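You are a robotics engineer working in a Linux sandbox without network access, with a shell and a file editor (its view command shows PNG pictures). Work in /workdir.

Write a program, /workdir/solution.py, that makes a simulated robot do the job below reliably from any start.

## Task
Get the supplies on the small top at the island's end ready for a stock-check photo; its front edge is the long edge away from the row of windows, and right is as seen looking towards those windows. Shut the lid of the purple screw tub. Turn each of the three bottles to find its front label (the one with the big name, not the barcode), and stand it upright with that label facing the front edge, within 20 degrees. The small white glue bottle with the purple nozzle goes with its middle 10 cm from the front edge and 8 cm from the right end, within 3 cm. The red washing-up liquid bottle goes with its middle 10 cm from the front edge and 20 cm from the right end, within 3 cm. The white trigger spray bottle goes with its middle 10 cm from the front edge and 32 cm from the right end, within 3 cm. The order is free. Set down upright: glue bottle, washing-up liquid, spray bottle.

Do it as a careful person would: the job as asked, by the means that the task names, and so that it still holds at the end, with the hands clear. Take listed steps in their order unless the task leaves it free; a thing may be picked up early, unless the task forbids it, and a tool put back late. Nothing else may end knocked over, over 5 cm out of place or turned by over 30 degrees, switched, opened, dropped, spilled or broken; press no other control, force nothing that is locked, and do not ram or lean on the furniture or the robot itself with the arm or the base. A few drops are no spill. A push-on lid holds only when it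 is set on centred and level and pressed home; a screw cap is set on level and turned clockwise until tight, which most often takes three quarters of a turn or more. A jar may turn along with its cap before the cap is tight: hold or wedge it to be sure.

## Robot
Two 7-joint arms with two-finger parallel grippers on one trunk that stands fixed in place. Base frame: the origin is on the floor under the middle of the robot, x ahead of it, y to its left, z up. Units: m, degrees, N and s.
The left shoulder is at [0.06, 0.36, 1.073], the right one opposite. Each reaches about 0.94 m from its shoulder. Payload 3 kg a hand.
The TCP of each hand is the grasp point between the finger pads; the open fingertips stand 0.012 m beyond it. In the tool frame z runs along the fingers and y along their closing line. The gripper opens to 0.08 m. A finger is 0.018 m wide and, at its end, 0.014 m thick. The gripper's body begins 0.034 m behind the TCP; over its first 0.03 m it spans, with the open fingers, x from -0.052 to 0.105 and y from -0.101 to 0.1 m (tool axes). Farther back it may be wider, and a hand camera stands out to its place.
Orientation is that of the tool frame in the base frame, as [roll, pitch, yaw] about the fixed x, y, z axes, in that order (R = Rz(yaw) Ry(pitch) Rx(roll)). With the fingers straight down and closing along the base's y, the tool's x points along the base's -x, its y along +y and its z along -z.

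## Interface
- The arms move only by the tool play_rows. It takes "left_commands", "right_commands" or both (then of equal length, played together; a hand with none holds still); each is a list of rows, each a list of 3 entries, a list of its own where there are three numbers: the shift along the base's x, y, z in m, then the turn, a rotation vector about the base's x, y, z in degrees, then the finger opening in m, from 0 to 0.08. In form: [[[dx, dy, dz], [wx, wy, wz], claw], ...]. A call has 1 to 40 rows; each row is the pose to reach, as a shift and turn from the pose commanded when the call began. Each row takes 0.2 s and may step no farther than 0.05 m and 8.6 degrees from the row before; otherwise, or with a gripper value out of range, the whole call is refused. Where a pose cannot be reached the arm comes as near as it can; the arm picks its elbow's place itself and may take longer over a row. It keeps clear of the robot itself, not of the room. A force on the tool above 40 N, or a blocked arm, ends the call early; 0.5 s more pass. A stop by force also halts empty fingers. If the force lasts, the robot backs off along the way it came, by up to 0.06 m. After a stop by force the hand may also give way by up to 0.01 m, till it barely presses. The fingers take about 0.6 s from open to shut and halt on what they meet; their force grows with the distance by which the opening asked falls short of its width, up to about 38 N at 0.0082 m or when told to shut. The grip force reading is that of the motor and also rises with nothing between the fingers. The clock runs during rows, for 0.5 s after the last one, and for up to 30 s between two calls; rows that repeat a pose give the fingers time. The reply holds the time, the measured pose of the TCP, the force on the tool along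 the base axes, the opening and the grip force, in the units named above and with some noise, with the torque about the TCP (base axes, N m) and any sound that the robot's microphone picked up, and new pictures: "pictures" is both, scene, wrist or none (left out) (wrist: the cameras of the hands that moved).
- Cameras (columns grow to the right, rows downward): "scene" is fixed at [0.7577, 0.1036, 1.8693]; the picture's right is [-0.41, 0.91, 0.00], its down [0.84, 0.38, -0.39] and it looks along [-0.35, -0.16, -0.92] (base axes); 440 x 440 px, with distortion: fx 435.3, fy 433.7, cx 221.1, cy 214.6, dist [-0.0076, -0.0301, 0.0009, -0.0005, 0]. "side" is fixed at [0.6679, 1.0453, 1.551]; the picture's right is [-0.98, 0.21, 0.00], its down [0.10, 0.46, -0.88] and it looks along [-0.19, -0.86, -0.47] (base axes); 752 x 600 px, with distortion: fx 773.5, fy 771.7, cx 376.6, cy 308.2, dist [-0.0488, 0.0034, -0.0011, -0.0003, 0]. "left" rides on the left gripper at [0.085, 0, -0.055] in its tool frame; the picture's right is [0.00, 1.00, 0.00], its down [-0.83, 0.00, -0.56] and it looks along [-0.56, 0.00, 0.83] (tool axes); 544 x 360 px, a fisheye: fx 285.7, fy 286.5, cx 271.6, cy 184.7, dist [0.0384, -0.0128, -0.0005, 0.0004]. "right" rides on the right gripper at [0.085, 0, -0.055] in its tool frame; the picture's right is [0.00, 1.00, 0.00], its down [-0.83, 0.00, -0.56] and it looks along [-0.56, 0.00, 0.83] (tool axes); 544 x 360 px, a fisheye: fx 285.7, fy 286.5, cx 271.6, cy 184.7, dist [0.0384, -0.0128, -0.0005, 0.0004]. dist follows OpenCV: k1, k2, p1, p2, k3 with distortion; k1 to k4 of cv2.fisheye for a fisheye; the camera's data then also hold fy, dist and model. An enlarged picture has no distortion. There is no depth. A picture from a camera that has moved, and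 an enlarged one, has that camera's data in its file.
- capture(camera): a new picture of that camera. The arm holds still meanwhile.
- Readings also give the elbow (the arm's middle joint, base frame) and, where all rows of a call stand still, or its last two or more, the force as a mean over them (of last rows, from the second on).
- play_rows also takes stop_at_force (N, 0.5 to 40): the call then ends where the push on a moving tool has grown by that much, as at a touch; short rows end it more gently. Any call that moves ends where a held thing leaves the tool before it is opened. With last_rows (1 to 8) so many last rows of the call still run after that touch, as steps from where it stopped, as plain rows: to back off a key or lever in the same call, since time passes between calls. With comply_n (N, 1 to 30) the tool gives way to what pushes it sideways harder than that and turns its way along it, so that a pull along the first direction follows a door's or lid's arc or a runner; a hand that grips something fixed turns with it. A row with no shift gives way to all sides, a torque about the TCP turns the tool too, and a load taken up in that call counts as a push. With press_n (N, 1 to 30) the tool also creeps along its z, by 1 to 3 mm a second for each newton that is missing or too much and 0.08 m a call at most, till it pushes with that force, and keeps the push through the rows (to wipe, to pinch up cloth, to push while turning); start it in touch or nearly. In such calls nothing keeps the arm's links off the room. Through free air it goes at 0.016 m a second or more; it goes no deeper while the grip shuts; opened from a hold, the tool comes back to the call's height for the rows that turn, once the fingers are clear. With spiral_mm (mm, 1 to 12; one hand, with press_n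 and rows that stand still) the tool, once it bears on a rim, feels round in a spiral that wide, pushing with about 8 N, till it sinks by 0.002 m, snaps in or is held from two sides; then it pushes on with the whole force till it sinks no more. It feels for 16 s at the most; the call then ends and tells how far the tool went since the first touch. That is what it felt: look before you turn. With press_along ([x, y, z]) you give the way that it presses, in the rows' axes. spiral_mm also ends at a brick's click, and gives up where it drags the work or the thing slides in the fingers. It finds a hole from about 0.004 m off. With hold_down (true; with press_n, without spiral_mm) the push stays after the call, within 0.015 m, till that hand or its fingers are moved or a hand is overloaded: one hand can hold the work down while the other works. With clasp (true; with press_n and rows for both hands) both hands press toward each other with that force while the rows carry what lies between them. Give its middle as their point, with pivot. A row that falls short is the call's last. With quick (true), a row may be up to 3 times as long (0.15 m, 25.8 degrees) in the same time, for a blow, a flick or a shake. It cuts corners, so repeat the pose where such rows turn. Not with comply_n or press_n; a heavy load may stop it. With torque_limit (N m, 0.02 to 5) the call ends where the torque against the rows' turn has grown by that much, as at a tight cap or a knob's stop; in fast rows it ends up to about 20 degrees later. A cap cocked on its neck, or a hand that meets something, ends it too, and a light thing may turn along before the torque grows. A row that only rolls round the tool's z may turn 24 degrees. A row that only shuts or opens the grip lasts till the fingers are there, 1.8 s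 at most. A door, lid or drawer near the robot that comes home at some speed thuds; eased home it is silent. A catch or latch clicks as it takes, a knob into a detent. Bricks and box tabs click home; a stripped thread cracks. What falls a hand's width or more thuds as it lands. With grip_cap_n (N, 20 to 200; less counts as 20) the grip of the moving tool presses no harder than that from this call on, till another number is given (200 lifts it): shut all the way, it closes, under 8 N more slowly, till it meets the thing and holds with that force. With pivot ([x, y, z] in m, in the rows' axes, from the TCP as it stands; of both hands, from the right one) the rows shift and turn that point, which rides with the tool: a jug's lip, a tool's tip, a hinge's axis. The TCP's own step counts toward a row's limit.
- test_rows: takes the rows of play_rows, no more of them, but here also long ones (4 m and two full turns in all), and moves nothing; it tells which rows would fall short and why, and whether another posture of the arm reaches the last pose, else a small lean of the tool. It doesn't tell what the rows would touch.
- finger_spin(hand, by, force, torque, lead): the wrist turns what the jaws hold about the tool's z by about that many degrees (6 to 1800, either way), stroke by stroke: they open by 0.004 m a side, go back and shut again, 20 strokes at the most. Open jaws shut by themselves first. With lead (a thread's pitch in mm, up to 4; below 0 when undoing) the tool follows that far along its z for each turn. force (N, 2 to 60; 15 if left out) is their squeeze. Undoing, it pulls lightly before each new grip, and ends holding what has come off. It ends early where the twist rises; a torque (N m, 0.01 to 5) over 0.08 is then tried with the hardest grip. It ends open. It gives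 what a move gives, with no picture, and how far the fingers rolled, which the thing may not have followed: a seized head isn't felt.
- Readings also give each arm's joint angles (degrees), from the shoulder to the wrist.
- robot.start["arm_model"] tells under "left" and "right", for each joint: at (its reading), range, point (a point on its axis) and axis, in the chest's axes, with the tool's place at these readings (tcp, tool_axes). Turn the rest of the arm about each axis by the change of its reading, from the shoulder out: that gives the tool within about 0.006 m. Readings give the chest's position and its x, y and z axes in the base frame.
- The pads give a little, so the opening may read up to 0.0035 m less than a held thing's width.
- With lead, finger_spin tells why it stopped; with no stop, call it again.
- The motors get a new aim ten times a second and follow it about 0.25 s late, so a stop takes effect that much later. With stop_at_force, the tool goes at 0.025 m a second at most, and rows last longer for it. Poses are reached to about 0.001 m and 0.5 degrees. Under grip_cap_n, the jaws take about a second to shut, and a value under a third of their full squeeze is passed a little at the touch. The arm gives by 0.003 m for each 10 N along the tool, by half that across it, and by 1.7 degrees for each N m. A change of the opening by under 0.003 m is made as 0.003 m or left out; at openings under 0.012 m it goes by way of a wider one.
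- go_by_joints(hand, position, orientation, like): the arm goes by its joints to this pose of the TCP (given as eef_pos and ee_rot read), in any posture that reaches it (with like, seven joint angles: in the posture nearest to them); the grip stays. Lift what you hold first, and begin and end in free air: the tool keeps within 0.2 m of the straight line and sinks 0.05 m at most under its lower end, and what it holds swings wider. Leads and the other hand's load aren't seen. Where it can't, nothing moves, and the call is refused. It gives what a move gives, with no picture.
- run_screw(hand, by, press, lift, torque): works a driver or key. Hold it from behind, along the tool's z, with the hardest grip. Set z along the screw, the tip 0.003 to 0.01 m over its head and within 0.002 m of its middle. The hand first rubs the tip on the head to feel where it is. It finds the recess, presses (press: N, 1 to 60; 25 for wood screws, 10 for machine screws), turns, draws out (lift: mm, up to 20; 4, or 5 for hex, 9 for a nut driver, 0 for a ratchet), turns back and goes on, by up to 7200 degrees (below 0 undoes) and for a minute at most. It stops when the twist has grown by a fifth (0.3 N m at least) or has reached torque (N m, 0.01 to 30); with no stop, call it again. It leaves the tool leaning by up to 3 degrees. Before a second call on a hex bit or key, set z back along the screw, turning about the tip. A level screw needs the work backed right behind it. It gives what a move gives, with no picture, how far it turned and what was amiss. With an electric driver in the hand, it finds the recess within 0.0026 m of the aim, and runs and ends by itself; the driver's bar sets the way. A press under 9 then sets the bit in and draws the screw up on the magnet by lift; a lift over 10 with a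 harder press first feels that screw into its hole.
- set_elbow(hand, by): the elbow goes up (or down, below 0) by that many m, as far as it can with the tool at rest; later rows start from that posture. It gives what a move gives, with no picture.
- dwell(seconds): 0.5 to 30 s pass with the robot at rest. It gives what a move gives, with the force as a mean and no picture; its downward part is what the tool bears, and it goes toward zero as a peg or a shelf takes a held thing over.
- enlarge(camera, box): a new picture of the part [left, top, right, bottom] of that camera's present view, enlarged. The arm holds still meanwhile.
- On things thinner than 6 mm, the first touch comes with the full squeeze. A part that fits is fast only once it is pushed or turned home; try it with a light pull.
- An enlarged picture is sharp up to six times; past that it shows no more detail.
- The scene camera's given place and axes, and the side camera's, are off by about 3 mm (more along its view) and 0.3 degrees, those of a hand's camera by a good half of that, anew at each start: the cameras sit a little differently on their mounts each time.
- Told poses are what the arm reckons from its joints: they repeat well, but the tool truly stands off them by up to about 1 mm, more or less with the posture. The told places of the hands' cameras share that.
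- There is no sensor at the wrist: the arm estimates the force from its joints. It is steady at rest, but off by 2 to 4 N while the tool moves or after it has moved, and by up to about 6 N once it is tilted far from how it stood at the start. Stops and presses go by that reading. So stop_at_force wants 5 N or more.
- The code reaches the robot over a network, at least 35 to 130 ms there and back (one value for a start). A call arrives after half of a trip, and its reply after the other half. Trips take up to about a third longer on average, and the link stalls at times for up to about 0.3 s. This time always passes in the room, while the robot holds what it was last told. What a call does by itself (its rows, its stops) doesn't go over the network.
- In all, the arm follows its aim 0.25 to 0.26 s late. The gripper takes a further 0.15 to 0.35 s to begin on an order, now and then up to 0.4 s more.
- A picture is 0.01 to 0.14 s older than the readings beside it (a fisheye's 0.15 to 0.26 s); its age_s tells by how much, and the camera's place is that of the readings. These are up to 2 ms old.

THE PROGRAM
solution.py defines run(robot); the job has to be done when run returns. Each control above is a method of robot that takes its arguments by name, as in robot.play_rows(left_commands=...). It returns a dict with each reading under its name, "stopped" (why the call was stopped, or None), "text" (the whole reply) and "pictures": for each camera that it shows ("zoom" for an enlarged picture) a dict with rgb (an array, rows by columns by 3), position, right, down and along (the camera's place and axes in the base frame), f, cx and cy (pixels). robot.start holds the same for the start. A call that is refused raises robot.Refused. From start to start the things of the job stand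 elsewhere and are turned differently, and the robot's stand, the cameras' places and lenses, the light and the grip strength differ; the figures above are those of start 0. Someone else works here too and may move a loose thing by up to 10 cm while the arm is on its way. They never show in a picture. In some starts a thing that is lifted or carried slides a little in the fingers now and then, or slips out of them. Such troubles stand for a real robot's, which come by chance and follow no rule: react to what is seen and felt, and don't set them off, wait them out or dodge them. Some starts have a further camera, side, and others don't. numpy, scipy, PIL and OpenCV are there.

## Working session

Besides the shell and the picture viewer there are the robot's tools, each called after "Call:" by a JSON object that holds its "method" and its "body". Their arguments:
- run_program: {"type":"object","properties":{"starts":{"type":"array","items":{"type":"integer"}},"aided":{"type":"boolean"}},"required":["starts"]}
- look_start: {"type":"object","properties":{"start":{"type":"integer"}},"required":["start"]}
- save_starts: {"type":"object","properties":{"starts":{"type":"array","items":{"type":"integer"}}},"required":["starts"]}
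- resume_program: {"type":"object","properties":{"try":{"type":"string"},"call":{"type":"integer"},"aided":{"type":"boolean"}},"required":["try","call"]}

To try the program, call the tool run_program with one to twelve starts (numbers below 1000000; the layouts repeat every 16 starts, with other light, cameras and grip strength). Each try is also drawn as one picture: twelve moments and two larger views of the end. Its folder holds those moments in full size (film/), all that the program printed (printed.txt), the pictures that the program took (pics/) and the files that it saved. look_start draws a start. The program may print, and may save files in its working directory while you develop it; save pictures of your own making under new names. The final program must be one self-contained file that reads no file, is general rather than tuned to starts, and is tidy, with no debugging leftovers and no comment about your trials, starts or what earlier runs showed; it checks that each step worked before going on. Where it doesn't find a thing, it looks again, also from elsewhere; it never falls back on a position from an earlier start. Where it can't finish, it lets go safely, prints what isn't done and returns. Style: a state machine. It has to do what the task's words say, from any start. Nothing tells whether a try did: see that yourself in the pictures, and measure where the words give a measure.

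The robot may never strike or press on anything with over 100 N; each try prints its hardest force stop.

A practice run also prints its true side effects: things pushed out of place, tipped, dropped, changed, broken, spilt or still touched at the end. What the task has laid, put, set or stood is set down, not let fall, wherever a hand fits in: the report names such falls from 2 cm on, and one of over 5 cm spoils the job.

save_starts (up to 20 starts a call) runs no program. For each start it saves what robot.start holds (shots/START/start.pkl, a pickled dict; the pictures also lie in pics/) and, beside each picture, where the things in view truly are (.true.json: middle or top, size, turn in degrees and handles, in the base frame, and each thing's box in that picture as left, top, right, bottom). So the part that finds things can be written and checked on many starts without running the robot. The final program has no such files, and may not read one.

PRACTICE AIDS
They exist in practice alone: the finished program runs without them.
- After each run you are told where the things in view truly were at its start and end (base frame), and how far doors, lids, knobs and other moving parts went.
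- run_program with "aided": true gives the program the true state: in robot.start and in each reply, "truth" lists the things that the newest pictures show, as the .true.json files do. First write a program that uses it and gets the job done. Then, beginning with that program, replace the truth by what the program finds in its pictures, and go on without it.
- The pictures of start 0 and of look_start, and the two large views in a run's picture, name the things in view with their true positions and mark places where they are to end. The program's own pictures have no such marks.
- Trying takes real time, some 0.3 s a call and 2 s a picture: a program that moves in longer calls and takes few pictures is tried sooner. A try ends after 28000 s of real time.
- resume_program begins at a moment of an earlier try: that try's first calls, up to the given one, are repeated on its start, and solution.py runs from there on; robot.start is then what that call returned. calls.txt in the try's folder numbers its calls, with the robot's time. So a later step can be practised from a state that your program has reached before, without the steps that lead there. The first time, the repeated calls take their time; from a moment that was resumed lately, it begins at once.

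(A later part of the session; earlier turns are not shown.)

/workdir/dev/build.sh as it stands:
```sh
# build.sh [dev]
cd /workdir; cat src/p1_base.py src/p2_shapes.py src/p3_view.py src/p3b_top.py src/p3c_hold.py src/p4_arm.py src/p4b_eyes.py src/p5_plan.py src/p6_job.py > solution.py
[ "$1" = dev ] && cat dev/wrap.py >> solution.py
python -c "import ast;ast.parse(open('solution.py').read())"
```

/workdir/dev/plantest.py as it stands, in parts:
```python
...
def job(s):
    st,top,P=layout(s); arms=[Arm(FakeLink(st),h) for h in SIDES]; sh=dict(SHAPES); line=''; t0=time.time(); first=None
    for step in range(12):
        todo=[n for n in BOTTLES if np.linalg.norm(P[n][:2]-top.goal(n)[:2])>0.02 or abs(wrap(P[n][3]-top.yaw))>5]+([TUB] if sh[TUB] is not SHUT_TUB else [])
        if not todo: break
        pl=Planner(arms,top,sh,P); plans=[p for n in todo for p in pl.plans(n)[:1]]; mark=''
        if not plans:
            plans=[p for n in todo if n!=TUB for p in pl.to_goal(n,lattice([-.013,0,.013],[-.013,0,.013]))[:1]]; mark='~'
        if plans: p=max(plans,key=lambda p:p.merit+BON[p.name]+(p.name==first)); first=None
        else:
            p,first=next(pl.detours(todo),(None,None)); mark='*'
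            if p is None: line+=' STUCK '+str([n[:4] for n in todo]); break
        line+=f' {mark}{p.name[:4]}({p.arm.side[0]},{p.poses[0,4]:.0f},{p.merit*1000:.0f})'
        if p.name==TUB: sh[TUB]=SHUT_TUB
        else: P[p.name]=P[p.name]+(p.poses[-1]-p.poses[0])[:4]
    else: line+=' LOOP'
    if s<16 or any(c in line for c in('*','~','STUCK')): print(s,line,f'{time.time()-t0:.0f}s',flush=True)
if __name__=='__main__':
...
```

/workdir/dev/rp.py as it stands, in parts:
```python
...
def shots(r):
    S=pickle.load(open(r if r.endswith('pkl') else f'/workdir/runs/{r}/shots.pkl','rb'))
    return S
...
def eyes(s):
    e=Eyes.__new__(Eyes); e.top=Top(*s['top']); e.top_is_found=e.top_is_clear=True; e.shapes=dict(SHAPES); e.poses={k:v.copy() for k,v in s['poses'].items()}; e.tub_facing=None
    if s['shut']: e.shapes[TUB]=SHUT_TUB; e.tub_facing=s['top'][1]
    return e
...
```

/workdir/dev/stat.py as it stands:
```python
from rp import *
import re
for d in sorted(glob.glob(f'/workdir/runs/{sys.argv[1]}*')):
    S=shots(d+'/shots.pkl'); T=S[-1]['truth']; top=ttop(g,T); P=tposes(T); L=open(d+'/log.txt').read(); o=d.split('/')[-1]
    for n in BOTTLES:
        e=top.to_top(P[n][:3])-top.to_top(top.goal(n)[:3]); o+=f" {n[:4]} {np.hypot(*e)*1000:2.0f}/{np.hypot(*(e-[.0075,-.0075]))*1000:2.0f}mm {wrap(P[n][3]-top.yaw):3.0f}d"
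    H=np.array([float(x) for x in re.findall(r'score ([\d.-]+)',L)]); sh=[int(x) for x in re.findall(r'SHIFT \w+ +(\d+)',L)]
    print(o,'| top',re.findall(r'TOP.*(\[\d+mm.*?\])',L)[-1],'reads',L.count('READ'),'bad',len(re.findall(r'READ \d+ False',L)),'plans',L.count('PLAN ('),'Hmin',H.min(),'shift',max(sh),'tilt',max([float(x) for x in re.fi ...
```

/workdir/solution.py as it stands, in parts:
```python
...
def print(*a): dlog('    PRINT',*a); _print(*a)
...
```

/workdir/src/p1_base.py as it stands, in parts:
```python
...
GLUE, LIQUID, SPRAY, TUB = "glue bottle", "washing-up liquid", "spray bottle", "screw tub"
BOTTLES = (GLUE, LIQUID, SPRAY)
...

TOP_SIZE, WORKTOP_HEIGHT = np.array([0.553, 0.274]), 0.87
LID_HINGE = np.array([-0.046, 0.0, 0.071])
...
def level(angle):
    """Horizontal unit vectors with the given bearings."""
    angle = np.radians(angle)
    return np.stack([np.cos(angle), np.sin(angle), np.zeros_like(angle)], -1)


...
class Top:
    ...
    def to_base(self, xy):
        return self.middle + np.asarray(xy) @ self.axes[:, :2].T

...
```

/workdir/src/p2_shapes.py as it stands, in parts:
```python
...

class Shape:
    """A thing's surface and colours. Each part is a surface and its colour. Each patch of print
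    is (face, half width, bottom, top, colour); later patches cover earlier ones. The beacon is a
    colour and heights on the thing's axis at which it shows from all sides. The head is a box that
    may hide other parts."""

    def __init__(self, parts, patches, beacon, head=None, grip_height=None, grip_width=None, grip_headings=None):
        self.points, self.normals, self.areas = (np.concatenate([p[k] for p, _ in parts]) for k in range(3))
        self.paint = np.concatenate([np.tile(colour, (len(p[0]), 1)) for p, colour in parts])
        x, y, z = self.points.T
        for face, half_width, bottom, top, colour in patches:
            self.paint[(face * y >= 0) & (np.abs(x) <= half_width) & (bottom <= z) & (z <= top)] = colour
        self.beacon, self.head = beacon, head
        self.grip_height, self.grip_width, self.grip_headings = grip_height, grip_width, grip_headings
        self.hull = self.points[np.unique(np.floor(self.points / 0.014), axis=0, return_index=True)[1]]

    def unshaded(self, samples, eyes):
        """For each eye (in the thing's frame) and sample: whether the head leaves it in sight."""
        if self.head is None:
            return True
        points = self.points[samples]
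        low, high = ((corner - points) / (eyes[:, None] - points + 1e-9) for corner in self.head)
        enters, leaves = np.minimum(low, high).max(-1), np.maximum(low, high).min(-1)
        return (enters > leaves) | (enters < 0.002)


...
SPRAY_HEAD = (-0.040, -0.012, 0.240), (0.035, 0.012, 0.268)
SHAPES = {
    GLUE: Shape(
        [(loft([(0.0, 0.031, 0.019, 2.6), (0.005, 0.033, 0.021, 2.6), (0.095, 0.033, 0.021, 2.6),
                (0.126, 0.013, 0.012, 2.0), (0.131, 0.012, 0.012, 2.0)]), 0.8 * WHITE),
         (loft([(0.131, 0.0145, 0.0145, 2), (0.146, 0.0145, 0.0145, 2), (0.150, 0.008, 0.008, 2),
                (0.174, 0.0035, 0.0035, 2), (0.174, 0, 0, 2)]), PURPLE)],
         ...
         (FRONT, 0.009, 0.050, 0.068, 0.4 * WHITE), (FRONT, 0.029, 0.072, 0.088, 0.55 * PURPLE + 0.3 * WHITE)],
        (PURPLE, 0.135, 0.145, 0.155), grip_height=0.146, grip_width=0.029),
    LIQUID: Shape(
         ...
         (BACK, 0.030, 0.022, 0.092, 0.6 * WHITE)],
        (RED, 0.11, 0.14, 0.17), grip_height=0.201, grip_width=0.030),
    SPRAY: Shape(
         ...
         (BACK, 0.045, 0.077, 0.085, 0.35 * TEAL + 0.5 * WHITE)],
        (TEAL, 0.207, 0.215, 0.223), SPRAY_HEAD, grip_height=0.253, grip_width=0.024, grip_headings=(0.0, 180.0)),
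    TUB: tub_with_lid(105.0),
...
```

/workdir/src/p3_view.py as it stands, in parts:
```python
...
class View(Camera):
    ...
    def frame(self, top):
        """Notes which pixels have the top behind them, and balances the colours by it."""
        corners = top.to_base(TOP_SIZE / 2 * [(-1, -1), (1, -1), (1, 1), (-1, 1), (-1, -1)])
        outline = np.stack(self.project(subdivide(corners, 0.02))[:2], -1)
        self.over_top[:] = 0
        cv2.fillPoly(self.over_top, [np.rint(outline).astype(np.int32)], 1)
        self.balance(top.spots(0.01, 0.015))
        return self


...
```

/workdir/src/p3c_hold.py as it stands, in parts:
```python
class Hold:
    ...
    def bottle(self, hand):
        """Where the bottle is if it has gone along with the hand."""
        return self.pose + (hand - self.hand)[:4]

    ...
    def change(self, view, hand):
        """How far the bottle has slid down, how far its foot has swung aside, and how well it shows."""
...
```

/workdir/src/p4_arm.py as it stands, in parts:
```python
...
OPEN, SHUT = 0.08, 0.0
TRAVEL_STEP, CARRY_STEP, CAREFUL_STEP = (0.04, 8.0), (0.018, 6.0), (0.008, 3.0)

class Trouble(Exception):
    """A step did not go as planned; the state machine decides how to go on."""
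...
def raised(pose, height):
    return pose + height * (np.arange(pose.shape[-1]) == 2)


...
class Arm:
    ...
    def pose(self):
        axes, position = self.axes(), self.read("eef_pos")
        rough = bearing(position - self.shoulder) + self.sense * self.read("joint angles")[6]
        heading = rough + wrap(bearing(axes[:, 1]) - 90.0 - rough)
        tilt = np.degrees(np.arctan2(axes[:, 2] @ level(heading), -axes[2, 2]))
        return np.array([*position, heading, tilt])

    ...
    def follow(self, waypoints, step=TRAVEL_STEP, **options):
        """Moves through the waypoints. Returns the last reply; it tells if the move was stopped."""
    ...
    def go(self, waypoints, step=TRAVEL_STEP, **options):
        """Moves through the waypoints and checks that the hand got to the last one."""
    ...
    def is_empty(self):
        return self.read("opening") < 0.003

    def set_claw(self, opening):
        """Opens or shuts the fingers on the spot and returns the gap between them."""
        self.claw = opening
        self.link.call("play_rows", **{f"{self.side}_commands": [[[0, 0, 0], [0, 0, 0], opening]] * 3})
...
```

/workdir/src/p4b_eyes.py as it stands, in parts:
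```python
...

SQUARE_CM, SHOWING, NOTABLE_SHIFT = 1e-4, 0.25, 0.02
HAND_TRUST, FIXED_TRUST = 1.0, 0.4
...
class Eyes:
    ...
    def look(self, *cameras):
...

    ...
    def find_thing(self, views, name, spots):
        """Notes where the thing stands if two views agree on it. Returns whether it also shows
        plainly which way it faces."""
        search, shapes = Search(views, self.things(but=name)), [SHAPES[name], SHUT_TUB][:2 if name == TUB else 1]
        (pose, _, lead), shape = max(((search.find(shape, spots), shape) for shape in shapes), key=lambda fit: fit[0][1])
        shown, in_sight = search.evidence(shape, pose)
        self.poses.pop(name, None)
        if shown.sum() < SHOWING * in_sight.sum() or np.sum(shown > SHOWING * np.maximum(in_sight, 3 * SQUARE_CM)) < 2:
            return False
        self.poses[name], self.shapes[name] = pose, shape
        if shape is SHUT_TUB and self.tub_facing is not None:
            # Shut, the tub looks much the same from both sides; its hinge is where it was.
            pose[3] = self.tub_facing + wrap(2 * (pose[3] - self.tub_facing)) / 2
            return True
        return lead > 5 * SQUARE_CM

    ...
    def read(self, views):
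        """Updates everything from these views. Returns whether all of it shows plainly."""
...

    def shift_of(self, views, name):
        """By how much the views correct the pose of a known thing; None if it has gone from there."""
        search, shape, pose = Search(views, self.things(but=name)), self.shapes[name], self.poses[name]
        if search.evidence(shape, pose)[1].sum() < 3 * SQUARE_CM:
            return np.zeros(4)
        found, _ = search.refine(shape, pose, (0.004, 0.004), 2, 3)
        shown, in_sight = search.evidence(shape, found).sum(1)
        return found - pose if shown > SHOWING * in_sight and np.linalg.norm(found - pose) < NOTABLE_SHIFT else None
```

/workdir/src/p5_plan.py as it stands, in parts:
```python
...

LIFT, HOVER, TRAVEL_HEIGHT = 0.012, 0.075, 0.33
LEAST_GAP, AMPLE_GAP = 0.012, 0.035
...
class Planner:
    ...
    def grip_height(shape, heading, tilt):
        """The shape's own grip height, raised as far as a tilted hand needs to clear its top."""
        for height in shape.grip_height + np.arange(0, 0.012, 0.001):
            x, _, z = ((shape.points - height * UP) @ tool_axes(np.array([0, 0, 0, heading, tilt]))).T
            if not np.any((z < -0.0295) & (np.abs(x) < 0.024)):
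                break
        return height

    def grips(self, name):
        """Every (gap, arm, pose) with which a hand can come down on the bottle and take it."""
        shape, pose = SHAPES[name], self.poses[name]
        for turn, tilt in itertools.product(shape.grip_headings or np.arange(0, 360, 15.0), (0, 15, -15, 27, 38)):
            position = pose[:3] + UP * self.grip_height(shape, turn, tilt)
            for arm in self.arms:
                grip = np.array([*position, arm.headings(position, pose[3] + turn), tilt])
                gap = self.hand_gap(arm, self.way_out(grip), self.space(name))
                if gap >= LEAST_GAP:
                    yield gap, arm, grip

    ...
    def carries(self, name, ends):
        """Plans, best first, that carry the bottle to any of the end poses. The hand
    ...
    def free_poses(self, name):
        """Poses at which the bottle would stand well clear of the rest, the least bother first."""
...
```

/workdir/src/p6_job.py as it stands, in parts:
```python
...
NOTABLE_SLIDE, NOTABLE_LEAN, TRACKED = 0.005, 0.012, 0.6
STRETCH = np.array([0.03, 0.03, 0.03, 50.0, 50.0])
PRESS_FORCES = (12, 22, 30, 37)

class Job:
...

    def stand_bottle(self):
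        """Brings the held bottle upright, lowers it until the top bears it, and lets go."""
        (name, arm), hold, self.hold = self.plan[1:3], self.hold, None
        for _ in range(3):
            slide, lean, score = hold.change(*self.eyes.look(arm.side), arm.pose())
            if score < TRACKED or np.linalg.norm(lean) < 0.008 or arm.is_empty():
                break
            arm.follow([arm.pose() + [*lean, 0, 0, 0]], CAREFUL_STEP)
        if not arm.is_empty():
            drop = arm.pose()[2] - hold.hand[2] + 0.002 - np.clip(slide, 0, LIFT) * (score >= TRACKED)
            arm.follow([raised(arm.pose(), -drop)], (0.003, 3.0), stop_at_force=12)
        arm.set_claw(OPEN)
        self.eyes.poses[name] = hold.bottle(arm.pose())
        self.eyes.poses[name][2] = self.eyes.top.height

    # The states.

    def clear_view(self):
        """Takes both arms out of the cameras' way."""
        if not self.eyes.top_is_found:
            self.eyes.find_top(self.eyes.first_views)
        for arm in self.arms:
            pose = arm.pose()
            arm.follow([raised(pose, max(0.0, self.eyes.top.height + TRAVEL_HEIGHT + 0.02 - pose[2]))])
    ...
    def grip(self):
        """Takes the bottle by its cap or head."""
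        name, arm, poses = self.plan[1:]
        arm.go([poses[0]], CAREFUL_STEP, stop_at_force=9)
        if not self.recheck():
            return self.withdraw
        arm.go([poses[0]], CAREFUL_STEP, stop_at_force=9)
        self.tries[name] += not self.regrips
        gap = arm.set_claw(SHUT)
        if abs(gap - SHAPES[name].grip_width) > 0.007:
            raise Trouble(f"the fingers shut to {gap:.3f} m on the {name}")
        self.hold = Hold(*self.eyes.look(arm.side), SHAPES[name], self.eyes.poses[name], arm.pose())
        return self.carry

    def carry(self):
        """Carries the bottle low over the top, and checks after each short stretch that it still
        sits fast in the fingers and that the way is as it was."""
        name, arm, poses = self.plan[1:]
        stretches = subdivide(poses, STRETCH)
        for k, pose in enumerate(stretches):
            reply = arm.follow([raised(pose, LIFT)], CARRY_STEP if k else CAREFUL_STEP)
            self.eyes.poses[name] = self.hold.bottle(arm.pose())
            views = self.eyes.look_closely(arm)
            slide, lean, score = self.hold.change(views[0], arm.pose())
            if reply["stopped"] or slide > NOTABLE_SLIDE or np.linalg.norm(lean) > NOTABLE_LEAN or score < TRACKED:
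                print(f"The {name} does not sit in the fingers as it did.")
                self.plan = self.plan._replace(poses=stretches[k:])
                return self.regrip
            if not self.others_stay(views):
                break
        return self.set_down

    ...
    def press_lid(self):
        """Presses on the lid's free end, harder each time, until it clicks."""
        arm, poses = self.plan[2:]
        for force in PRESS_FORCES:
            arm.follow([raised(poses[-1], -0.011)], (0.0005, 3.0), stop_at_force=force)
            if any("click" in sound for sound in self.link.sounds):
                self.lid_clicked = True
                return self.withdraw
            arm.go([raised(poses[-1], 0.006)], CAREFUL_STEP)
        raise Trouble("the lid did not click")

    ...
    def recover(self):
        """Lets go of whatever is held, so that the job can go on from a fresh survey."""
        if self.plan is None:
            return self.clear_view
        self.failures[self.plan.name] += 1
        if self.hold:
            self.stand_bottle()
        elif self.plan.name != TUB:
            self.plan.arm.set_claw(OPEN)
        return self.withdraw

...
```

```bash
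cd /workdir && cat > /tmp/a.py <<'EOF'
from rp import *
T=shots('011_start19')[0]['truth']
for n in BOTTLES: print(T[n])
EOF
dev/py /tmp/a.py; python - <<'EOF'
p='/workdir/src/p1_base.py'; s=open(p).read()
s=s.replace("np.array([0.553, 0.274]), 0.87","np.array([0.56, 0.28]), 0.87")
open(p,'w').write(s)
p='/workdir/src/p3_view.py'; s=open(p).read()
s=s.replace("corners = top.to_base(TOP_SIZE / 2 * [","corners = top.to_base((TOP_SIZE / 2 - 0.003) * [")
open(p,'w').write(s)
p='/workdir/src/p2_shapes.py'; s=open(p).read()
s=s.replace('''class Shape:''','''# Where a bottle is taken: the height and width there, the opening to ask of the fingers, and the
# headings that the hand may have. On a round cap the fingers go only a little under its width, so
# that they don't snap shut and flick the bottle away if it slips.
Grip = namedtuple("Grip", "height width claw headings")


class Shape:''')
s=s.replace("beacon, head=None, grip_height=None, grip_width=None, grip_headings=None):","beacon, grip=None, head=None):")
s=s.replace('''        self.beacon, self.head = beacon, head
        self.grip_height, self.grip_width, self.grip_headings = grip_height, grip_width, grip_headings
''','''        self.beacon, self.grip, self.head = beacon, grip, head
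''')
s=s.replace("grip_height=0.146, grip_width=0.029)","Grip(0.1425, 0.029, 0.026, range(0, 360, 15)))")
s=s.replace("grip_height=0.201, grip_width=0.030)","Grip(0.200, 0.030, 0.027, range(0, 360, 15)))")
s=s.replace("SPRAY_HEAD, grip_height=0.253, grip_width=0.024, grip_headings=(0.0, 180.0))","Grip(0.253, 0.024, 0.0, (0, 180)), SPRAY_HEAD)")
open(p,'w').write(s)
p='/workdir/src/p5_plan.py'; s=open(p).read()
s=s.replace("shape.grip_height + np.arange","shape.grip.height + np.arange").replace("z < -0.0295","z < -0.0318").replace("shape.grip_headings or np.arange(0, 360, 15.0)","shape.grip.headings")
s=s.replace("LIFT, HOVER, TRAVEL_HEIGHT = 0.012,","LIFT, HOVER, TRAVEL_HEIGHT = 0.011,")
open(p,'w').write(s)
p='/workdir/src/p6_job.py'; s=open(p).read()
s=s.replace('''        gap = arm.set_claw(SHUT)
        if abs(gap - SHAPES[name].grip_width) > 0.007:''','''        gap = arm.set_claw(SHAPES[name].grip.claw)
        if arm.is_empty() or abs(gap - SHAPES[name].grip.width) > 0.007:''')
open(p,'w').write(s)
p='/workdir/src/p4_arm.py'; s=open(p).read()
s=s.replace('''        return self.read("opening") < 0.003''','''        """Whether the fingers have got to the opening asked of them."""
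        return self.read("opening") < self.claw + 0.0008''')
open(p,'w').write(s)
p='/workdir/src/p4b_eyes.py'; s=open(p).read()
s=s.replace("1e-4, 0.25, 0.02","1e-4, 0.33, 0.02").replace(".sum() < 3 * SQUARE_CM:",".sum() < 8 * SQUARE_CM:").replace("np.maximum(in_sight, 3 * SQUARE_CM)","np.maximum(in_sight, 2.5 * SQUARE_CM)")
open(p,'w').write(s)
EOF
sh dev/build.sh dev; grep -n "grip_" solution.py | head
```

```text
{'name': 'glue bottle', 'centre': [0.484, -0.218, 0.957], 'size': [0.066, 0.042, 0.175], 'yaw': -61.0, 'tilt': 0, 'foot_top_z': [0.87, 1.045]}
{'name': 'washing-up liquid', 'centre': [0.593, -0.129, 0.982], 'size': [0.078, 0.05, 0.225], 'yaw': 174.0, 'tilt': 0, 'foot_top_z': [0.87, 1.095]}
{'name': 'spray bottle', 'centre': [0.705, -0.042, 1.005], 'size': [0.111, 0.058, 0.27], 'yaw': -15.0, 'tilt': 0, 'foot_top_z': [0.87, 1.14]}
934:    def grip_height(shape, heading, tilt):
946:            position = pose[:3] + UP * self.grip_height(shape, turn, tilt)
```

```bash
cd /workdir && sed -i 's/Grip(0.1425,/Grip(0.1435,/' src/p2_shapes.py && sed -i 's/z < -0.0318/z < -0.0308/' src/p5_plan.py && sh dev/build.sh dev
```

```text
(no output)
```

Call:
{"method": "run_program", "body": {"starts": [40,23,30,31], "aided": true}}

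```text
start 40: the program ran to its end; ended at 277 s after 284 calls; force stops 0; side effects: none; picture: runs/012_start40/film.png
truly, at the start (base frame, m): screw tub lid middle [0.664, 0.183, 0.987], turned to 105.0 degrees (shut 0.0, open 115.0); glue bottle middle [0.458, -0.198, 0.957], turned -144.0 degrees; island return top top [0.484, -0.068, 0.87], turned -135.0 degrees; washing-up liquid middle [0.56, -0.068, 0.982], turned 157.0 degrees; spray bottle middle [0.683, 0.026, 1.005], turned -15.0 degrees; spray bottle trigger middle [0.647, 0.035, 1.095], turned to -0.0 degrees (shut 0.0, open 20.0); screw tub middle [0.622, 0.142, 0.905], turned -135.0 degrees
truly, at the end (base frame, m): screw tub lid middle [0.622, 0.14, 0.942], turned to -0.0 degrees (shut 0.0, open 115.0); glue bottle middle [0.319, -0.179, 0.957], turned -137.0 degrees; island return top top [0.484, -0.068, 0.87], turned -135.0 degrees; washing-up liquid middle [0.404, -0.098, 0.983], turned -132.0 degrees; spray bottle middle [0.492, -0.006, 1.005], turned -135.0 degrees
truly, parts that move: screw tub lid turns from 0 (shut) to 115 (open) degrees: 105 at the start, 0 to 105 on the way, -0 at the end; spray bottle trigger turns from 0 (shut) to 20 (open) degrees: -0 at the start, -0 to -0 on the way, -0 at the end
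The washing-up liquid does not sit in the fingers as it did.
The lid is shut and all three bottles are in place.

start 23: the program ran to its end; ended at 272 s after 244 calls; force stops 1, the hardest at 40 N; side effects: none; picture: runs/012_start23/film.png
truly, at the start (base frame, m): screw tub lid middle [0.703, 0.201, 0.987], turned to 105.0 degrees (shut 0.0, open 115.0); glue bottle middle [0.443, -0.238, 0.957], turned 53.0 degrees; island return top top [0.59, -0.032, 0.87], turned -135.0 degrees; washing-up liquid middle [0.557, -0.142, 0.982], turned 60.0 degrees; spray bottle middle [0.704, -0.004, 1.005], turned -15.0 degrees; spray bottle trigger middle [0.669, 0.005, 1.095], turned to -0.0 degrees (shut 0.0, open 20.0); screw tub middle [0.661, 0.159, 0.905], turned -135.0 degrees
truly, at the end (base frame, m): screw tub lid middle [0.662, 0.159, 0.942], turned to -0.0 degrees (shut 0.0, open 115.0); glue bottle middle [0.419, -0.152, 0.958], turned -136.0 degrees; island return top top [0.59, -0.032, 0.87], turned -135.0 degrees; washing-up liquid middle [0.502, -0.069, 0.983], turned -134.0 degrees; spray bottle middle [0.589, 0.022, 1.005], turned -134.0 degrees
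truly, parts that move: screw tub lid turns from 0 (shut) to 115 (open) degrees: 105 at the start, 0 to 105 on the way, -0 at the end; spray bottle trigger turns from 0 (shut) to 20 (open) degrees: -0 at the start, -0 to -0 on the way, -0 at the end
The lid is shut and all three bottles are in place.

start 30: the program ran to its end; ended at 243 s after 234 calls; force stops 1, the hardest at 40 N; side effects: none; picture: runs/012_start30/film.png
truly, at the start (base frame, m): screw tub lid middle [0.7, 0.148, 0.987], turned to 105.0 degrees (shut 0.0, open 115.0); glue bottle middle [0.458, -0.272, 0.957], turned -60.0 degrees; island return top top [0.519, -0.103, 0.87], turned -135.0 degrees; washing-up liquid middle [0.595, -0.169, 0.982], turned 85.0 degrees; spray bottle middle [0.676, -0.038, 1.005], turned -15.0 degrees; spray bottle trigger middle [0.641, -0.028, 1.095], turned to -0.0 degrees (shut 0.0, open 20.0); screw tub middle [0.658, 0.107, 0.905], turned -135.0 degrees
truly, at the end (base frame, m): screw tub lid middle [0.658, 0.106, 0.942], turned to -0.0 degrees (shut 0.0, open 115.0); glue bottle middle [0.349, -0.217, 0.958], turned -140.0 degrees; island return top top [0.519, -0.103, 0.87], turned -135.0 degrees; washing-up liquid middle [0.433, -0.128, 0.983], turned -135.0 degrees; spray bottle middle [0.523, -0.042, 1.005], turned -135.0 degrees
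truly, parts that move: screw tub lid turns from 0 (shut) to 115 (open) degrees: 105 at the start, -0 to 105 on the way, -0 at the end; spray bottle trigger turns from 0 (shut) to 20 (open) degrees: -0 at the start, -0 to -0 on the way, -0 at the end
The lid is shut and all three bottles are in place.

start 31: the program ran to its end; ended at 253 s after 259 calls; force stops 1, the hardest at 40 N; side effects: none; picture: runs/012_start31/film.png
truly, at the start (base frame, m): screw tub lid middle [0.768, 0.146, 0.987], turned to 105.0 degrees (shut 0.0, open 115.0); glue bottle middle [0.52, -0.239, 0.957], turned -48.0 degrees; island return top top [0.59, -0.103, 0.87], turned -135.0 degrees; washing-up liquid middle [0.677, -0.109, 0.982], turned 147.0 degrees; spray bottle middle [0.81, 0.015, 1.005], turned -15.0 degrees; spray bottle trigger middle [0.775, 0.025, 1.095], turned to -0.0 degrees (shut 0.0, open 20.0); screw tub middle [0.726, 0.104, 0.905], turned -135.0 degrees
truly, at the end (base frame, m): screw tub lid middle [0.727, 0.104, 0.942], turned to -0.0 degrees (shut 0.0, open 115.0); glue bottle middle [0.424, -0.215, 0.958], turned -145.0 degrees; island return top top [0.59, -0.103, 0.87], turned -135.0 degrees; washing-up liquid middle [0.505, -0.131, 0.983], turned -133.0 degrees; spray bottle middle [0.598, -0.043, 1.005], turned -136.0 degrees
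truly, parts that move: screw tub lid turns from 0 (shut) to 115 (open) degrees: 105 at the start, -0 to 105 on the way, -0 at the end; spray bottle trigger turns from 0 (shut) to 20 (open) degrees: -0 at the start, -0 to -0 on the way, -0 at the end
The lid is shut and all three bottles are in place.
```

```bash
cd /workdir; dev/py dev/stat.py 012; for r in runs/012*; do echo $r; grep " grip  *[lr] n3 " $r/log.txt | awk '{for(i=1;i<=NF;i++) if($i=="op") printf "%s/%s ",$(i+1),$(i+2)}'; echo; done; grep -v SHIFT runs/012_start40/log.txt | grep -B5 -A6 "does not sit" | cut -c1-200; grep -h -B1 -A1 " press_lid" runs/012_start{23,30,31}/log.txt | cut -c1-330
```

```text
012_start23 glue  7/12mm  -1d wash  9/11mm   1d spra  3/10mm   1d | top [7mm 0.4d] reads 5 bad 0 plans 4 Hmin 1.0 shift 7 tilt 1.0 ['507']
012_start30 glue  1/10mm  -5d wash  3/10mm   0d spra  6/15mm   0d | top [1mm 0.0d] reads 5 bad 0 plans 4 Hmin 1.11 shift 6 tilt 1.0 ['455']
012_start31 glue  4/14mm -10d wash  0/10mm   2d spra  9/19mm  -1d | top [5mm -0.4d] reads 5 bad 0 plans 4 Hmin 1.04 shift 13 tilt 1.0 ['490']
012_start40 glue  5/15mm  -2d wash  5/16mm   3d spra 10/19mm   0d | top [6mm -0.1d] reads 5 bad 0 plans 4 Hmin 1.1 shift 13 tilt 1.0 ['541']
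runs/012_start23
0.0291/21.5 0.0304/21.1 0.0239/42.9 
runs/012_start30
0.0292/7.7 0.0303/6.0 0.0241/19.7 
runs/012_start31
0.029/18.3 0.0302/18.5 0.0241/30.9 
runs/012_start40
0.0289/12.0 0.03/17.8 0.03/18.3 0.0239/30.4 
        TRUTH washing-up liquid [0.561, -0.068, 0.994] yaw 157.0 tilt 0 
    HOLD slide 0 lean [0. 0.] score 1.33
102  110.0 carry      r n5 [0.5354, -0.0712, 1.0816] [-180, 0, -163] F [1.1, -0.6, -4.6] op 0.03 18.0 q [20, 1, 11, 115, 0, 64, 15]  
        TRUTH washing-up liquid [0.533, -0.072, 0.989] yaw 170.0 tilt 1 
    HOLD slide 6 lean [0. 0.] score 1.21
    PRINT The washing-up liquid does not sit in the fingers as it did.
    HOLD slide 6 lean [0. 0.] score 1.20
108  113.2 regrip     r n6 [0.5347, -0.0714, 1.0757] [-180, 0, -163] F [-0.1, -1.7, 3.4] op 0.03 18.3 q [20, 2, 11, 116, 0, 63, 15]  
        TRUTH washing-up liquid [0.533, -0.072, 0.983] yaw 170.0 tilt 1 
109  115.4 regrip     r n3 [0.5348, -0.0715, 1.0758] [-180, 0, -163] F [0.3, -1.3, 0.8] op 0.0802 0.0 q [20, 2, 11, 116, 0, 63, 15]  
        TRUTH washing-up liquid [0.532, -0.073, 0.983] yaw 170.0 tilt 0 
114  117.7 grip       r n2 [0.5336, -0.0723, 1.0673] [180, 0, -163] F [1.6, -1.4, 1.2] op 0.0802 0.1 q [20, 1, 11, 118, 0, 61, 15]  
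        TRUTH screw tub lid [0.661, 0.159, 0.944] yaw None tilt None 2.4
115  137.2 press_lid  l n36 [0.6371, 0.1334, 0.9546] [-180, 0, 74] F [1.1, 0.1, 1.1] op 0.0039 5.5 q [45, 22, -25, 110, 12, 51, -92] click stopped in row 14 (left hand): the force on the tool passed its limit at 40 N (the readings are from after the stop); the commanded pose is now the measured one
        TRUTH screw tub lid [0.662, 0.159, 0.942] yaw None tilt None 0.0
--
        TRUTH screw tub lid [0.658, 0.106, 0.944] yaw None tilt None 2.2
 90  106.0 press_lid  l n38 [0.6371, 0.0839, 0.9566] [180, 12, 106] F [-1.8, -0.1, -0.1] op 0.0089 2.0 q [47, 22, -24, 111, 26, 44, -68] click stopped in row 15 (left hand): the force on the tool passed its limit at 40 N (the readings are from after the stop); the commanded pose is now the measured one
        TRUTH screw tub lid [0.657, 0.106, 0.942] yaw None tilt None -0.0
--
        TRUTH screw tub lid [0.726, 0.104, 0.944] yaw None tilt None 2.2
159  166.1 press_lid  l n21 [0.7021, 0.0795, 0.9575] [180, 24, 133] F [-2.2, 0.6, 3.0] op 0.0 0.1 q [46, 28, -24, 107, 41, 30, -53] click stopped in row 14 (left hand): the force on the tool passed its limit at 40 N (the readings are from after the stop); the commanded pose is now the measured one
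        TRUTH screw tub lid [0.727, 0.104, 0.942] yaw None tilt None -0.0
```

```bash
cd /workdir && grep -h " press_lid" runs/011*/log.txt | cut -c1-260 | sed 's/q \[.*\] //' | head -12; grep -n "^ *8[7-9]\|^ *9[01]" runs/012_start30/calls.txt | cut -c1-150; cat > solution.py <<'EOF'
def run(robot):
    for k in range(22):
        r=robot.play_rows(left_commands=[[[0,0,-0.0006],[0,0,0],0.0]]*3)
        print(k,r['left_eef_pos'][2],r['left_contact_force'],r['left_opening'],r.get('heard'),(r['stopped'] or '')[:80])
        if r['stopped'] or r['left_contact_force'][2]>30: break
EOF
```

```text
139  163.3 press_lid  l n37 [0.6754, 0.0936, 0.9563] [180, 12, 132] F [-1.1, 0.0, 2.8] op 0.0 17.5 click stopped in row 18 (left hand): the force on the tool changed by as much as was asked; the commanded pose now lies on the 
 39   94.3 press_lid  l n36 [0.5303, 0.0987, 0.9554] [-180, 0, 71] F [0.7, 0.7, 3.7] op 0.0 29.4 click stopped in row 16 (left hand): the force on the tool changed by as much as was asked; the commanded pose now lies on the row'
194  205.8 press_lid  l n40 [0.6967, 0.0725, 0.9573] [-180, 12, 161] F [1.6, 1.3, 3.7] op 0.0 24.8 click stopped in row 19 (left hand): the force on the tool changed by as much as was asked; the commanded pose now lies on the row
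239  266.5 press_lid  l n36 [0.6412, 0.1299, 0.9545] [-180, 0, 78] F [0.1, 1.2, 0.7] op 0.0 33.3 click stopped in row 15 (left hand): the force on the tool changed by as much as was asked; the commanded pose now lies on the ro
 31   51.9 press_lid  l n37 [0.3934, 0.5038, 0.9585] [180, 0, 121] F [0.0, 2.0, 3.0] op 0.0 15.9  stopped in row 11 (left hand): the force on the tool changed by as much as was asked; the commanded pose now lies on the row's
 32   52.9 press_lid  l n2 [0.3932, 0.5034, 0.9585] [-180, 0, 121] F [0.8, 1.8, 2.3] op 0.0 16.7  
 33   56.4 press_lid  l n37 [0.3925, 0.5029, 0.9548] [-180, 0, 121] F [2.0, 1.5, 0.9] op 0.0003 0.0 click stopped in row 15 (left hand): the force on the tool passed its limit at 40 N (the readings are from after the stop); 
149  177.6 press_lid  l n37 [0.6664, 0.1175, 0.9557] [-180, 12, 132] F [-1.3, -0.7, 1.3] op 0.0 21.2 click stopped in row 20 (left hand): the force on the tool changed by as much as was asked; the commanded pose now lies on th
 31   66.1 press_lid  l n36 [0.5269, 0.0992, 0.9555] [-180, 0, 74] F [-1.6, 0.6, 1.8] op 0.0 25.7 click stopped in row 17 (left hand): the force on the tool changed by as much as was asked; the commanded pose now lies on the row'
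174  179.3 press_lid  l n37 [0.6915, 0.1375, 0.956] [-180, 12, 135] F [1.4, -0.3, -0.3] op 0.0 30.0 click stopped in row 18 (left hand): the force on the tool changed by as much as was asked; the commanded pose now lies on the 
154  161.3 press_lid  l n38 [0.6775, 0.1269, 0.9568] [-180, 12, 133] F [2.7, -1.8, 0.9] op 0.0 29.3 click stopped in row 17 (left hand): the force on the tool changed by as much as was asked; the commanded pose now lies on the
115  121.1 press_lid  l n38 [0.634, 0.087, 0.9564] [180, 12, 103] F [-0.3, 1.0, 0.4] op 0.0 15.7 click stopped in row 15 (left hand): the force on the tool changed by as much as was asked; the commanded pose now lies on the ro
87:87 94.1 s capture
88:88 94.2 s capture
89:89 102.5 s play_rows
90:90 106.0 s play_rows
91:91 108.2 s play_rows
```

Call:
{"method": "resume_program", "body": {"try": "012_start30", "call": 89}}

```text
start 30: the program ran to its end; ended at 128 s after 22 calls; force stops 0; side effects: screw tub lid is still touched; picture: runs/013_start30/film.png
truly, at the start (base frame, m): screw tub lid middle [0.7, 0.148, 0.987], turned to 105.0 degrees (shut 0.0, open 115.0); glue bottle middle [0.458, -0.272, 0.957], turned -60.0 degrees; island return top top [0.519, -0.103, 0.87], turned -135.0 degrees; washing-up liquid middle [0.595, -0.169, 0.982], turned 85.0 degrees; spray bottle middle [0.676, -0.038, 1.005], turned -15.0 degrees; spray bottle trigger middle [0.641, -0.028, 1.095], turned to -0.0 degrees (shut 0.0, open 20.0); screw tub middle [0.658, 0.107, 0.905], turned -135.0 degrees
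truly, at the end (base frame, m): screw tub lid middle [0.659, 0.106, 0.942], turned to -0.0 degrees (shut 0.0, open 115.0); glue bottle middle [0.349, -0.217, 0.958], turned -140.0 degrees; island return top top [0.519, -0.103, 0.87], turned -135.0 degrees; washing-up liquid middle [0.595, -0.169, 0.982], turned 85.0 degrees; spray bottle middle [0.676, -0.038, 1.005], turned -15.0 degrees; screw tub middle [0.659, 0.106, 0.905], turned -135.0 degrees; spray bottle trigger middle [0.641, -0.028, 1.095], turned to -0.0 degrees (shut 0.0, open 20.0)
truly, parts that move: screw tub lid turns from 0 (shut) to 115 (open) degrees: 105 at the start, -0 to 105 on the way, -0 at the end; spray bottle trigger turns from 0 (shut) to 20 (open) degrees: -0 at the start, -0 to -0 on the way, -0 at the end
0 0.9591 [-1.0, 0.0, 4.9] 0.0 None 
1 0.9589 [-1.2, 0.0, 6.5] 0.0 None 
2 0.9589 [-1.2, -0.1, 6.3] 0.0 None 
3 0.9587 [-1.8, 0.1, 8.2] 0.0 None 
4 0.9587 [-1.8, 0.2, 8.3] 0.0 None 
5 0.9584 [-2.5, 0.4, 10.0] 0.0 None 
6 0.9584 [-2.5, 0.4, 10.1] 0.0 None 
7 0.9582 [-3.3, 0.6, 12.0] 0.0 None 
8 0.9582 [-3.3, 0.6, 12.0] 0.0 None 
9 0.956 [-3.3, 1.0, 11.4] 0.0 click 
10 0.956 [-3.3, 1.0, 11.3] 0.0 None 
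11 0.9559 [-5.3, 2.8, 13.5] 0.0 None 
12 0.9559 [-5.0, 2.7, 13.5] 0.0 None 
13 0.9559 [-3.2, 0.7, 14.9] 0.0 None 
14 0.9559 [-3.2, 0.8, 14.9] 0.0 None 
15 0.9559 [-3.7, 0.8, 16.7] 0.0 None 
16 0.9559 [-3.6, 0.9, 16.7] 0.0 None 
17 0.9558 [-4.3, 0.9, 18.5] 0.0 None 
18 0.9558 [-4.9, 1.1, 20.4] 0.0 None 
19 0.9558 [-4.6, 1.0, 20.5] 0.0 None 
20 0.9558 [-5.4, 1.3, 22.1] 0.0 None 
21 0.9558 [-5.2, 1.2, 22.2] 0.0 None
```

```bash
cd /workdir && python - <<'EOF'
p='/workdir/src/p5_plan.py'; s=open(p).read()
s=s.replace("LIFT, HOVER, TRAVEL_HEIGHT = 0.011,","LIFT, HOVER, TRAVEL_HEIGHT = 0.012,")
open(p,'w').write(s)
p='/workdir/src/p6_job.py'; s=open(p).read()
s=s.replace('''            raise Trouble(f"the fingers shut to {gap:.3f} m on the {name}")
''','''            raise Trouble(f"the fingers shut to {gap:.3f} m on the {name}")
        if arm.read("finger_force") < FIRM_GRIP:
            arm.set_claw(max(SHUT, arm.claw - 0.003))
''').replace("PRESS_FORCES = (12, 22, 30, 37)","FIRM_GRIP, PRESS_FORCES = 13, (12, 22, 30, 37)")
open(p,'w').write(s)
EOF
sh dev/build.sh dev
sed -i 's/^    if s<16 or any/    if "STUCK" in line: line+=str({n[:4]:(top.to_top(p[:3]).round(3).tolist(),round(wrap(p[3]-top.yaw))) for n,p in P.items()})\n    if s<16 or any/' dev/plantest.py; dev/py dev/plantest.py 50 51; timeout 500 dev/py dev/plantest.py 100 132
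```

```text
50  glue(l,0,22) wash(l,0,25) scre(l,12,12) STUCK ['spra']{'glue': ([0.2, -0.04], 0), 'wash': ([0.08, -0.04], 0), 'spra': ([-0.089, 0.074], 120), 'scre': ([-0.123, -0.04], 0)} 13s
100  glue(r,0,26) scre(l,-12,24) *wash(l,27,12) spra(r,0,6) *spra(r,0,6) wash(r,0,1) spra(l,0,16) 15s
103  scre(l,0,26) spra(r,0,23) *wash(r,0,28) glue(r,15,8) wash(r,0,17) 18s
102  scre(l,12,14) ~wash(r,0,17) STUCK ['glue', 'spra']{'glue': ([0.014, -0.002], 149), 'wash': ([0.093, -0.053], 0), 'spra': ([0.236, -0.095], 167), 'scre': ([-0.238, -0.05], 0)} 70s
104  scre(l,0,29) *spra(r,0,29) wash(r,0,5) STUCK ['glue', 'spra']{'glue': ([-0.075, -0.066], -118), 'wash': ([0.08, -0.04], 0), 'spra': ([0.175, -0.085], 0), 'scre': ([-0.245, -0.05], 0)} 66s
105  scre(l,0,29) wash(l,0,24) *glue(l,15,20) spra(l,0,-0) glue(l,-15,9) 42s
111  wash(r,0,20) ~spra(r,0,4) *glue(l,38,-11) scre(l,12,1) *spra(r,0,26) glue(r,-15,-11) spra(l,0,20) 8s
106  scre(l,-12,24) *glue(r,0,28) wash(r,0,16) *wash(r,0,20) spra(r,0,20) glue(r,0,23) wash(r,0,17) 32s
112  scre(l,0,27) *spra(r,0,29) wash(l,-15,-5) *wash(r,27,-2) spra(r,0,17) wash(r,0,20) ~glue(l,0,-6) 23s
116  glue(r,0,22) spra(l,0,23) scre(l,12,21) *spra(r,0,27) wash(r,15,-13) spra(l,0,20) 12s
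115  wash(l,0,24) scre(l,-12,17) STUCK ['glue', 'spra']{'glue': ([-0.051, -0.079], 111), 'wash': ([0.08, -0.04], 0), 'spra': ([0.222, -0.064], -89), 'scre': ([-0.187, -0.03], 0)} 93s
117  scre(l,0,30) ~wash(r,0,6) STUCK ['glue', 'spra']{'glue': ([0.007, -0.055], -154), 'wash': ([0.093, -0.027], 0), 'spra': ([0.203, -0.052], -44), 'scre': ([-0.186, -0.087], 0)} 63s
122  scre(l,12,18) ~wash(r,0,12) glue(r,15,-6) spra(l,27,5) 7s
121  scre(l,0,29) wash(l,0,25) *glue(l,-15,10) spra(l,0,10) *glue(l,27,-1) glue(l,0,1) 13s
123  scre(l,0,28) ~wash(l,0,17) *wash(r,0,23) glue(l,15,-5) wash(r,0,9) spra(l,0,14) 12s
124  ~spra(r,0,15) *glue(r,27,-6) glue(r,15,-4) *spra(l,0,15) wash(l,0,12) scre(l,24,13) spra(l,0,19) 16s
127  scre(l,12,12) *glue(l,15,10) spra(r,0,14) glue(r,0,25) wash(r,0,14) 9s
129  wash(r,0,28) scre(l,-12,24) *wash(r,0,28) glue(l,15,4) wash(r,0,28) spra(r,0,14) 10s
128  scre(l,0,29) *glue(r,15,21) spra(r,0,8) wash(r,0,19) glue(r,0,-2) 13s
131  glue(r,0,22) wash(r,0,23) scre(l,12,16) *spra(r,15,15) spra(l,15,7) 2s
130  scre(l,0,28) *spra(l,0,29) wash(l,0,8) STUCK ['glue', 'spra']{'glue': ([-0.012, -0.045], -168), 'wash': ([0.08, -0.04], 0), 'spra': ([0.175, -0.042], -87), 'scre': ([-0.186, -0.077], 0)} 55s
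```

```bash
cd /workdir && python - <<'EOF'
p='/workdir/src/p6_job.py'; s=open(p).read()
i=s.index("    def stand_bottle(self):"); j=s.index("    # The states.")
s=s[:i]+'''    def stand_bottle(self):
        """Lowers the held bottle until the top bears it, brings it upright if it leans, and lets go."""
        name, arm, hold = self.plan.name, self.plan.arm, self.hold
        for _ in range(3):
            slide, lean, score = hold.change(*self.eyes.look(arm.side), arm.pose())
            tracked = score >= TRACKED
            height = hold.hand[2] + (np.clip(slide, 0, LIFT) if tracked else 0) - 0.002
            arm.follow([raised(arm.pose(), height - arm.pose()[2])], SETTLING_STEP, stop_at_force=12)
            if not tracked or np.linalg.norm(lean) < 0.008:
                break
            arm.follow([arm.pose() + [*lean, 0, 0, 0]], CAREFUL_STEP)
        arm.set_claw(OPEN)
        self.hold = None
        self.eyes.poses[name] = hold.bottle(arm.pose())
        self.eyes.poses[name][2] = self.eyes.top.height

'''+s[j:]
s=s.replace('''            self.eyes.poses[name] = self.hold.bottle(arm.pose())
            views''','''            if arm.is_empty():
                raise Trouble(f"the {name} slipped out of the fingers")
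            self.eyes.poses[name] = self.hold.bottle(arm.pose())
            views''')
s=s.replace('''        self.tries[name] += not self.regrips
''','''        if not self.regrips:
            self.tries[name] += 1
''')
s=s.replace('''        if self.hold:
            self.stand_bottle()
        elif self.plan.name != TUB:
            self.plan.arm.set_claw(OPEN)
        return self.withdraw''','''        # Empty fingers stay as they are: opening them could push a bottle that stands beside them.
        if self.plan.name != TUB and not self.plan.arm.is_empty():
            if self.hold:
                self.stand_bottle()
            else:
                self.plan.arm.set_claw(OPEN)
        self.hold = None
        return self.withdraw''')
s=s.replace("(0.0005, 3.0), stop_at_force=force","PRESSING_STEP, stop_at_force=force")
open(p,'w').write(s)
p='/workdir/src/p4_arm.py'; s=open(p).read()
s=s.replace("TRAVEL_STEP, CARRY_STEP, CAREFUL_STEP = (0.04, 8.0), (0.018, 6.0), (0.008, 3.0)","""# Paces, as the shift and the turn of one row.
TRAVEL_STEP, CARRY_STEP, CAREFUL_STEP = (0.04, 8.0), (0.018, 6.0), (0.008, 3.0)
SETTLING_STEP, PRESSING_STEP = (0.003, 3.0), (0.0005, 3.0)""")
open(p,'w').write(s)
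EOF
cat > dev/faults.py <<'EOF'

# ---- fault injection
_F=Counter()
def _inject(cls,name,fn):
    f=getattr(cls,name)
    def g(self,*a,**k):
        _F[name]+=1; return fn(self,_F[name],lambda: f(self,*a,**k))
    g.__name__=name; setattr(cls,name,g)
def _survey(j,n,f):
    if n==1: raise Trouble('injected in survey')
    r=f()
    if n==2:
        for k in j.eyes.poses: j.eyes.poses[k]=j.eyes.poses[k]+[*(0.04*level(j.eyes.top.yaw-90)),0]
    if n==4: j.eyes.poses[SPRAY]=j.eyes.poses[SPRAY]+[*(0.04*level(j.eyes.top.yaw+150)),0]
    return r
_inject(Job,'survey',_survey)
def _change(h,n,f):
    r=f()
    if n==3: raise Trouble('injected in carry')
    if n==9: return r[0],r[1]+[0.015,0],r[2]
    if n==16: return r[0],r[1],0.3
    return r
_inject(Hold,'change',_change)
def _options(j,n,f):
    if n==5:
        pl=j.planner; e=pl.free_poses(LIQUID); return ((p,GLUE) for q in e[5:40] for p in pl.carries(LIQUID,[q])[:1])
    return f()
_inject(Job,'options',_options)
EOF
sh dev/build.sh dev; cat dev/faults.py >> solution.py
```

```text
(no output)
```

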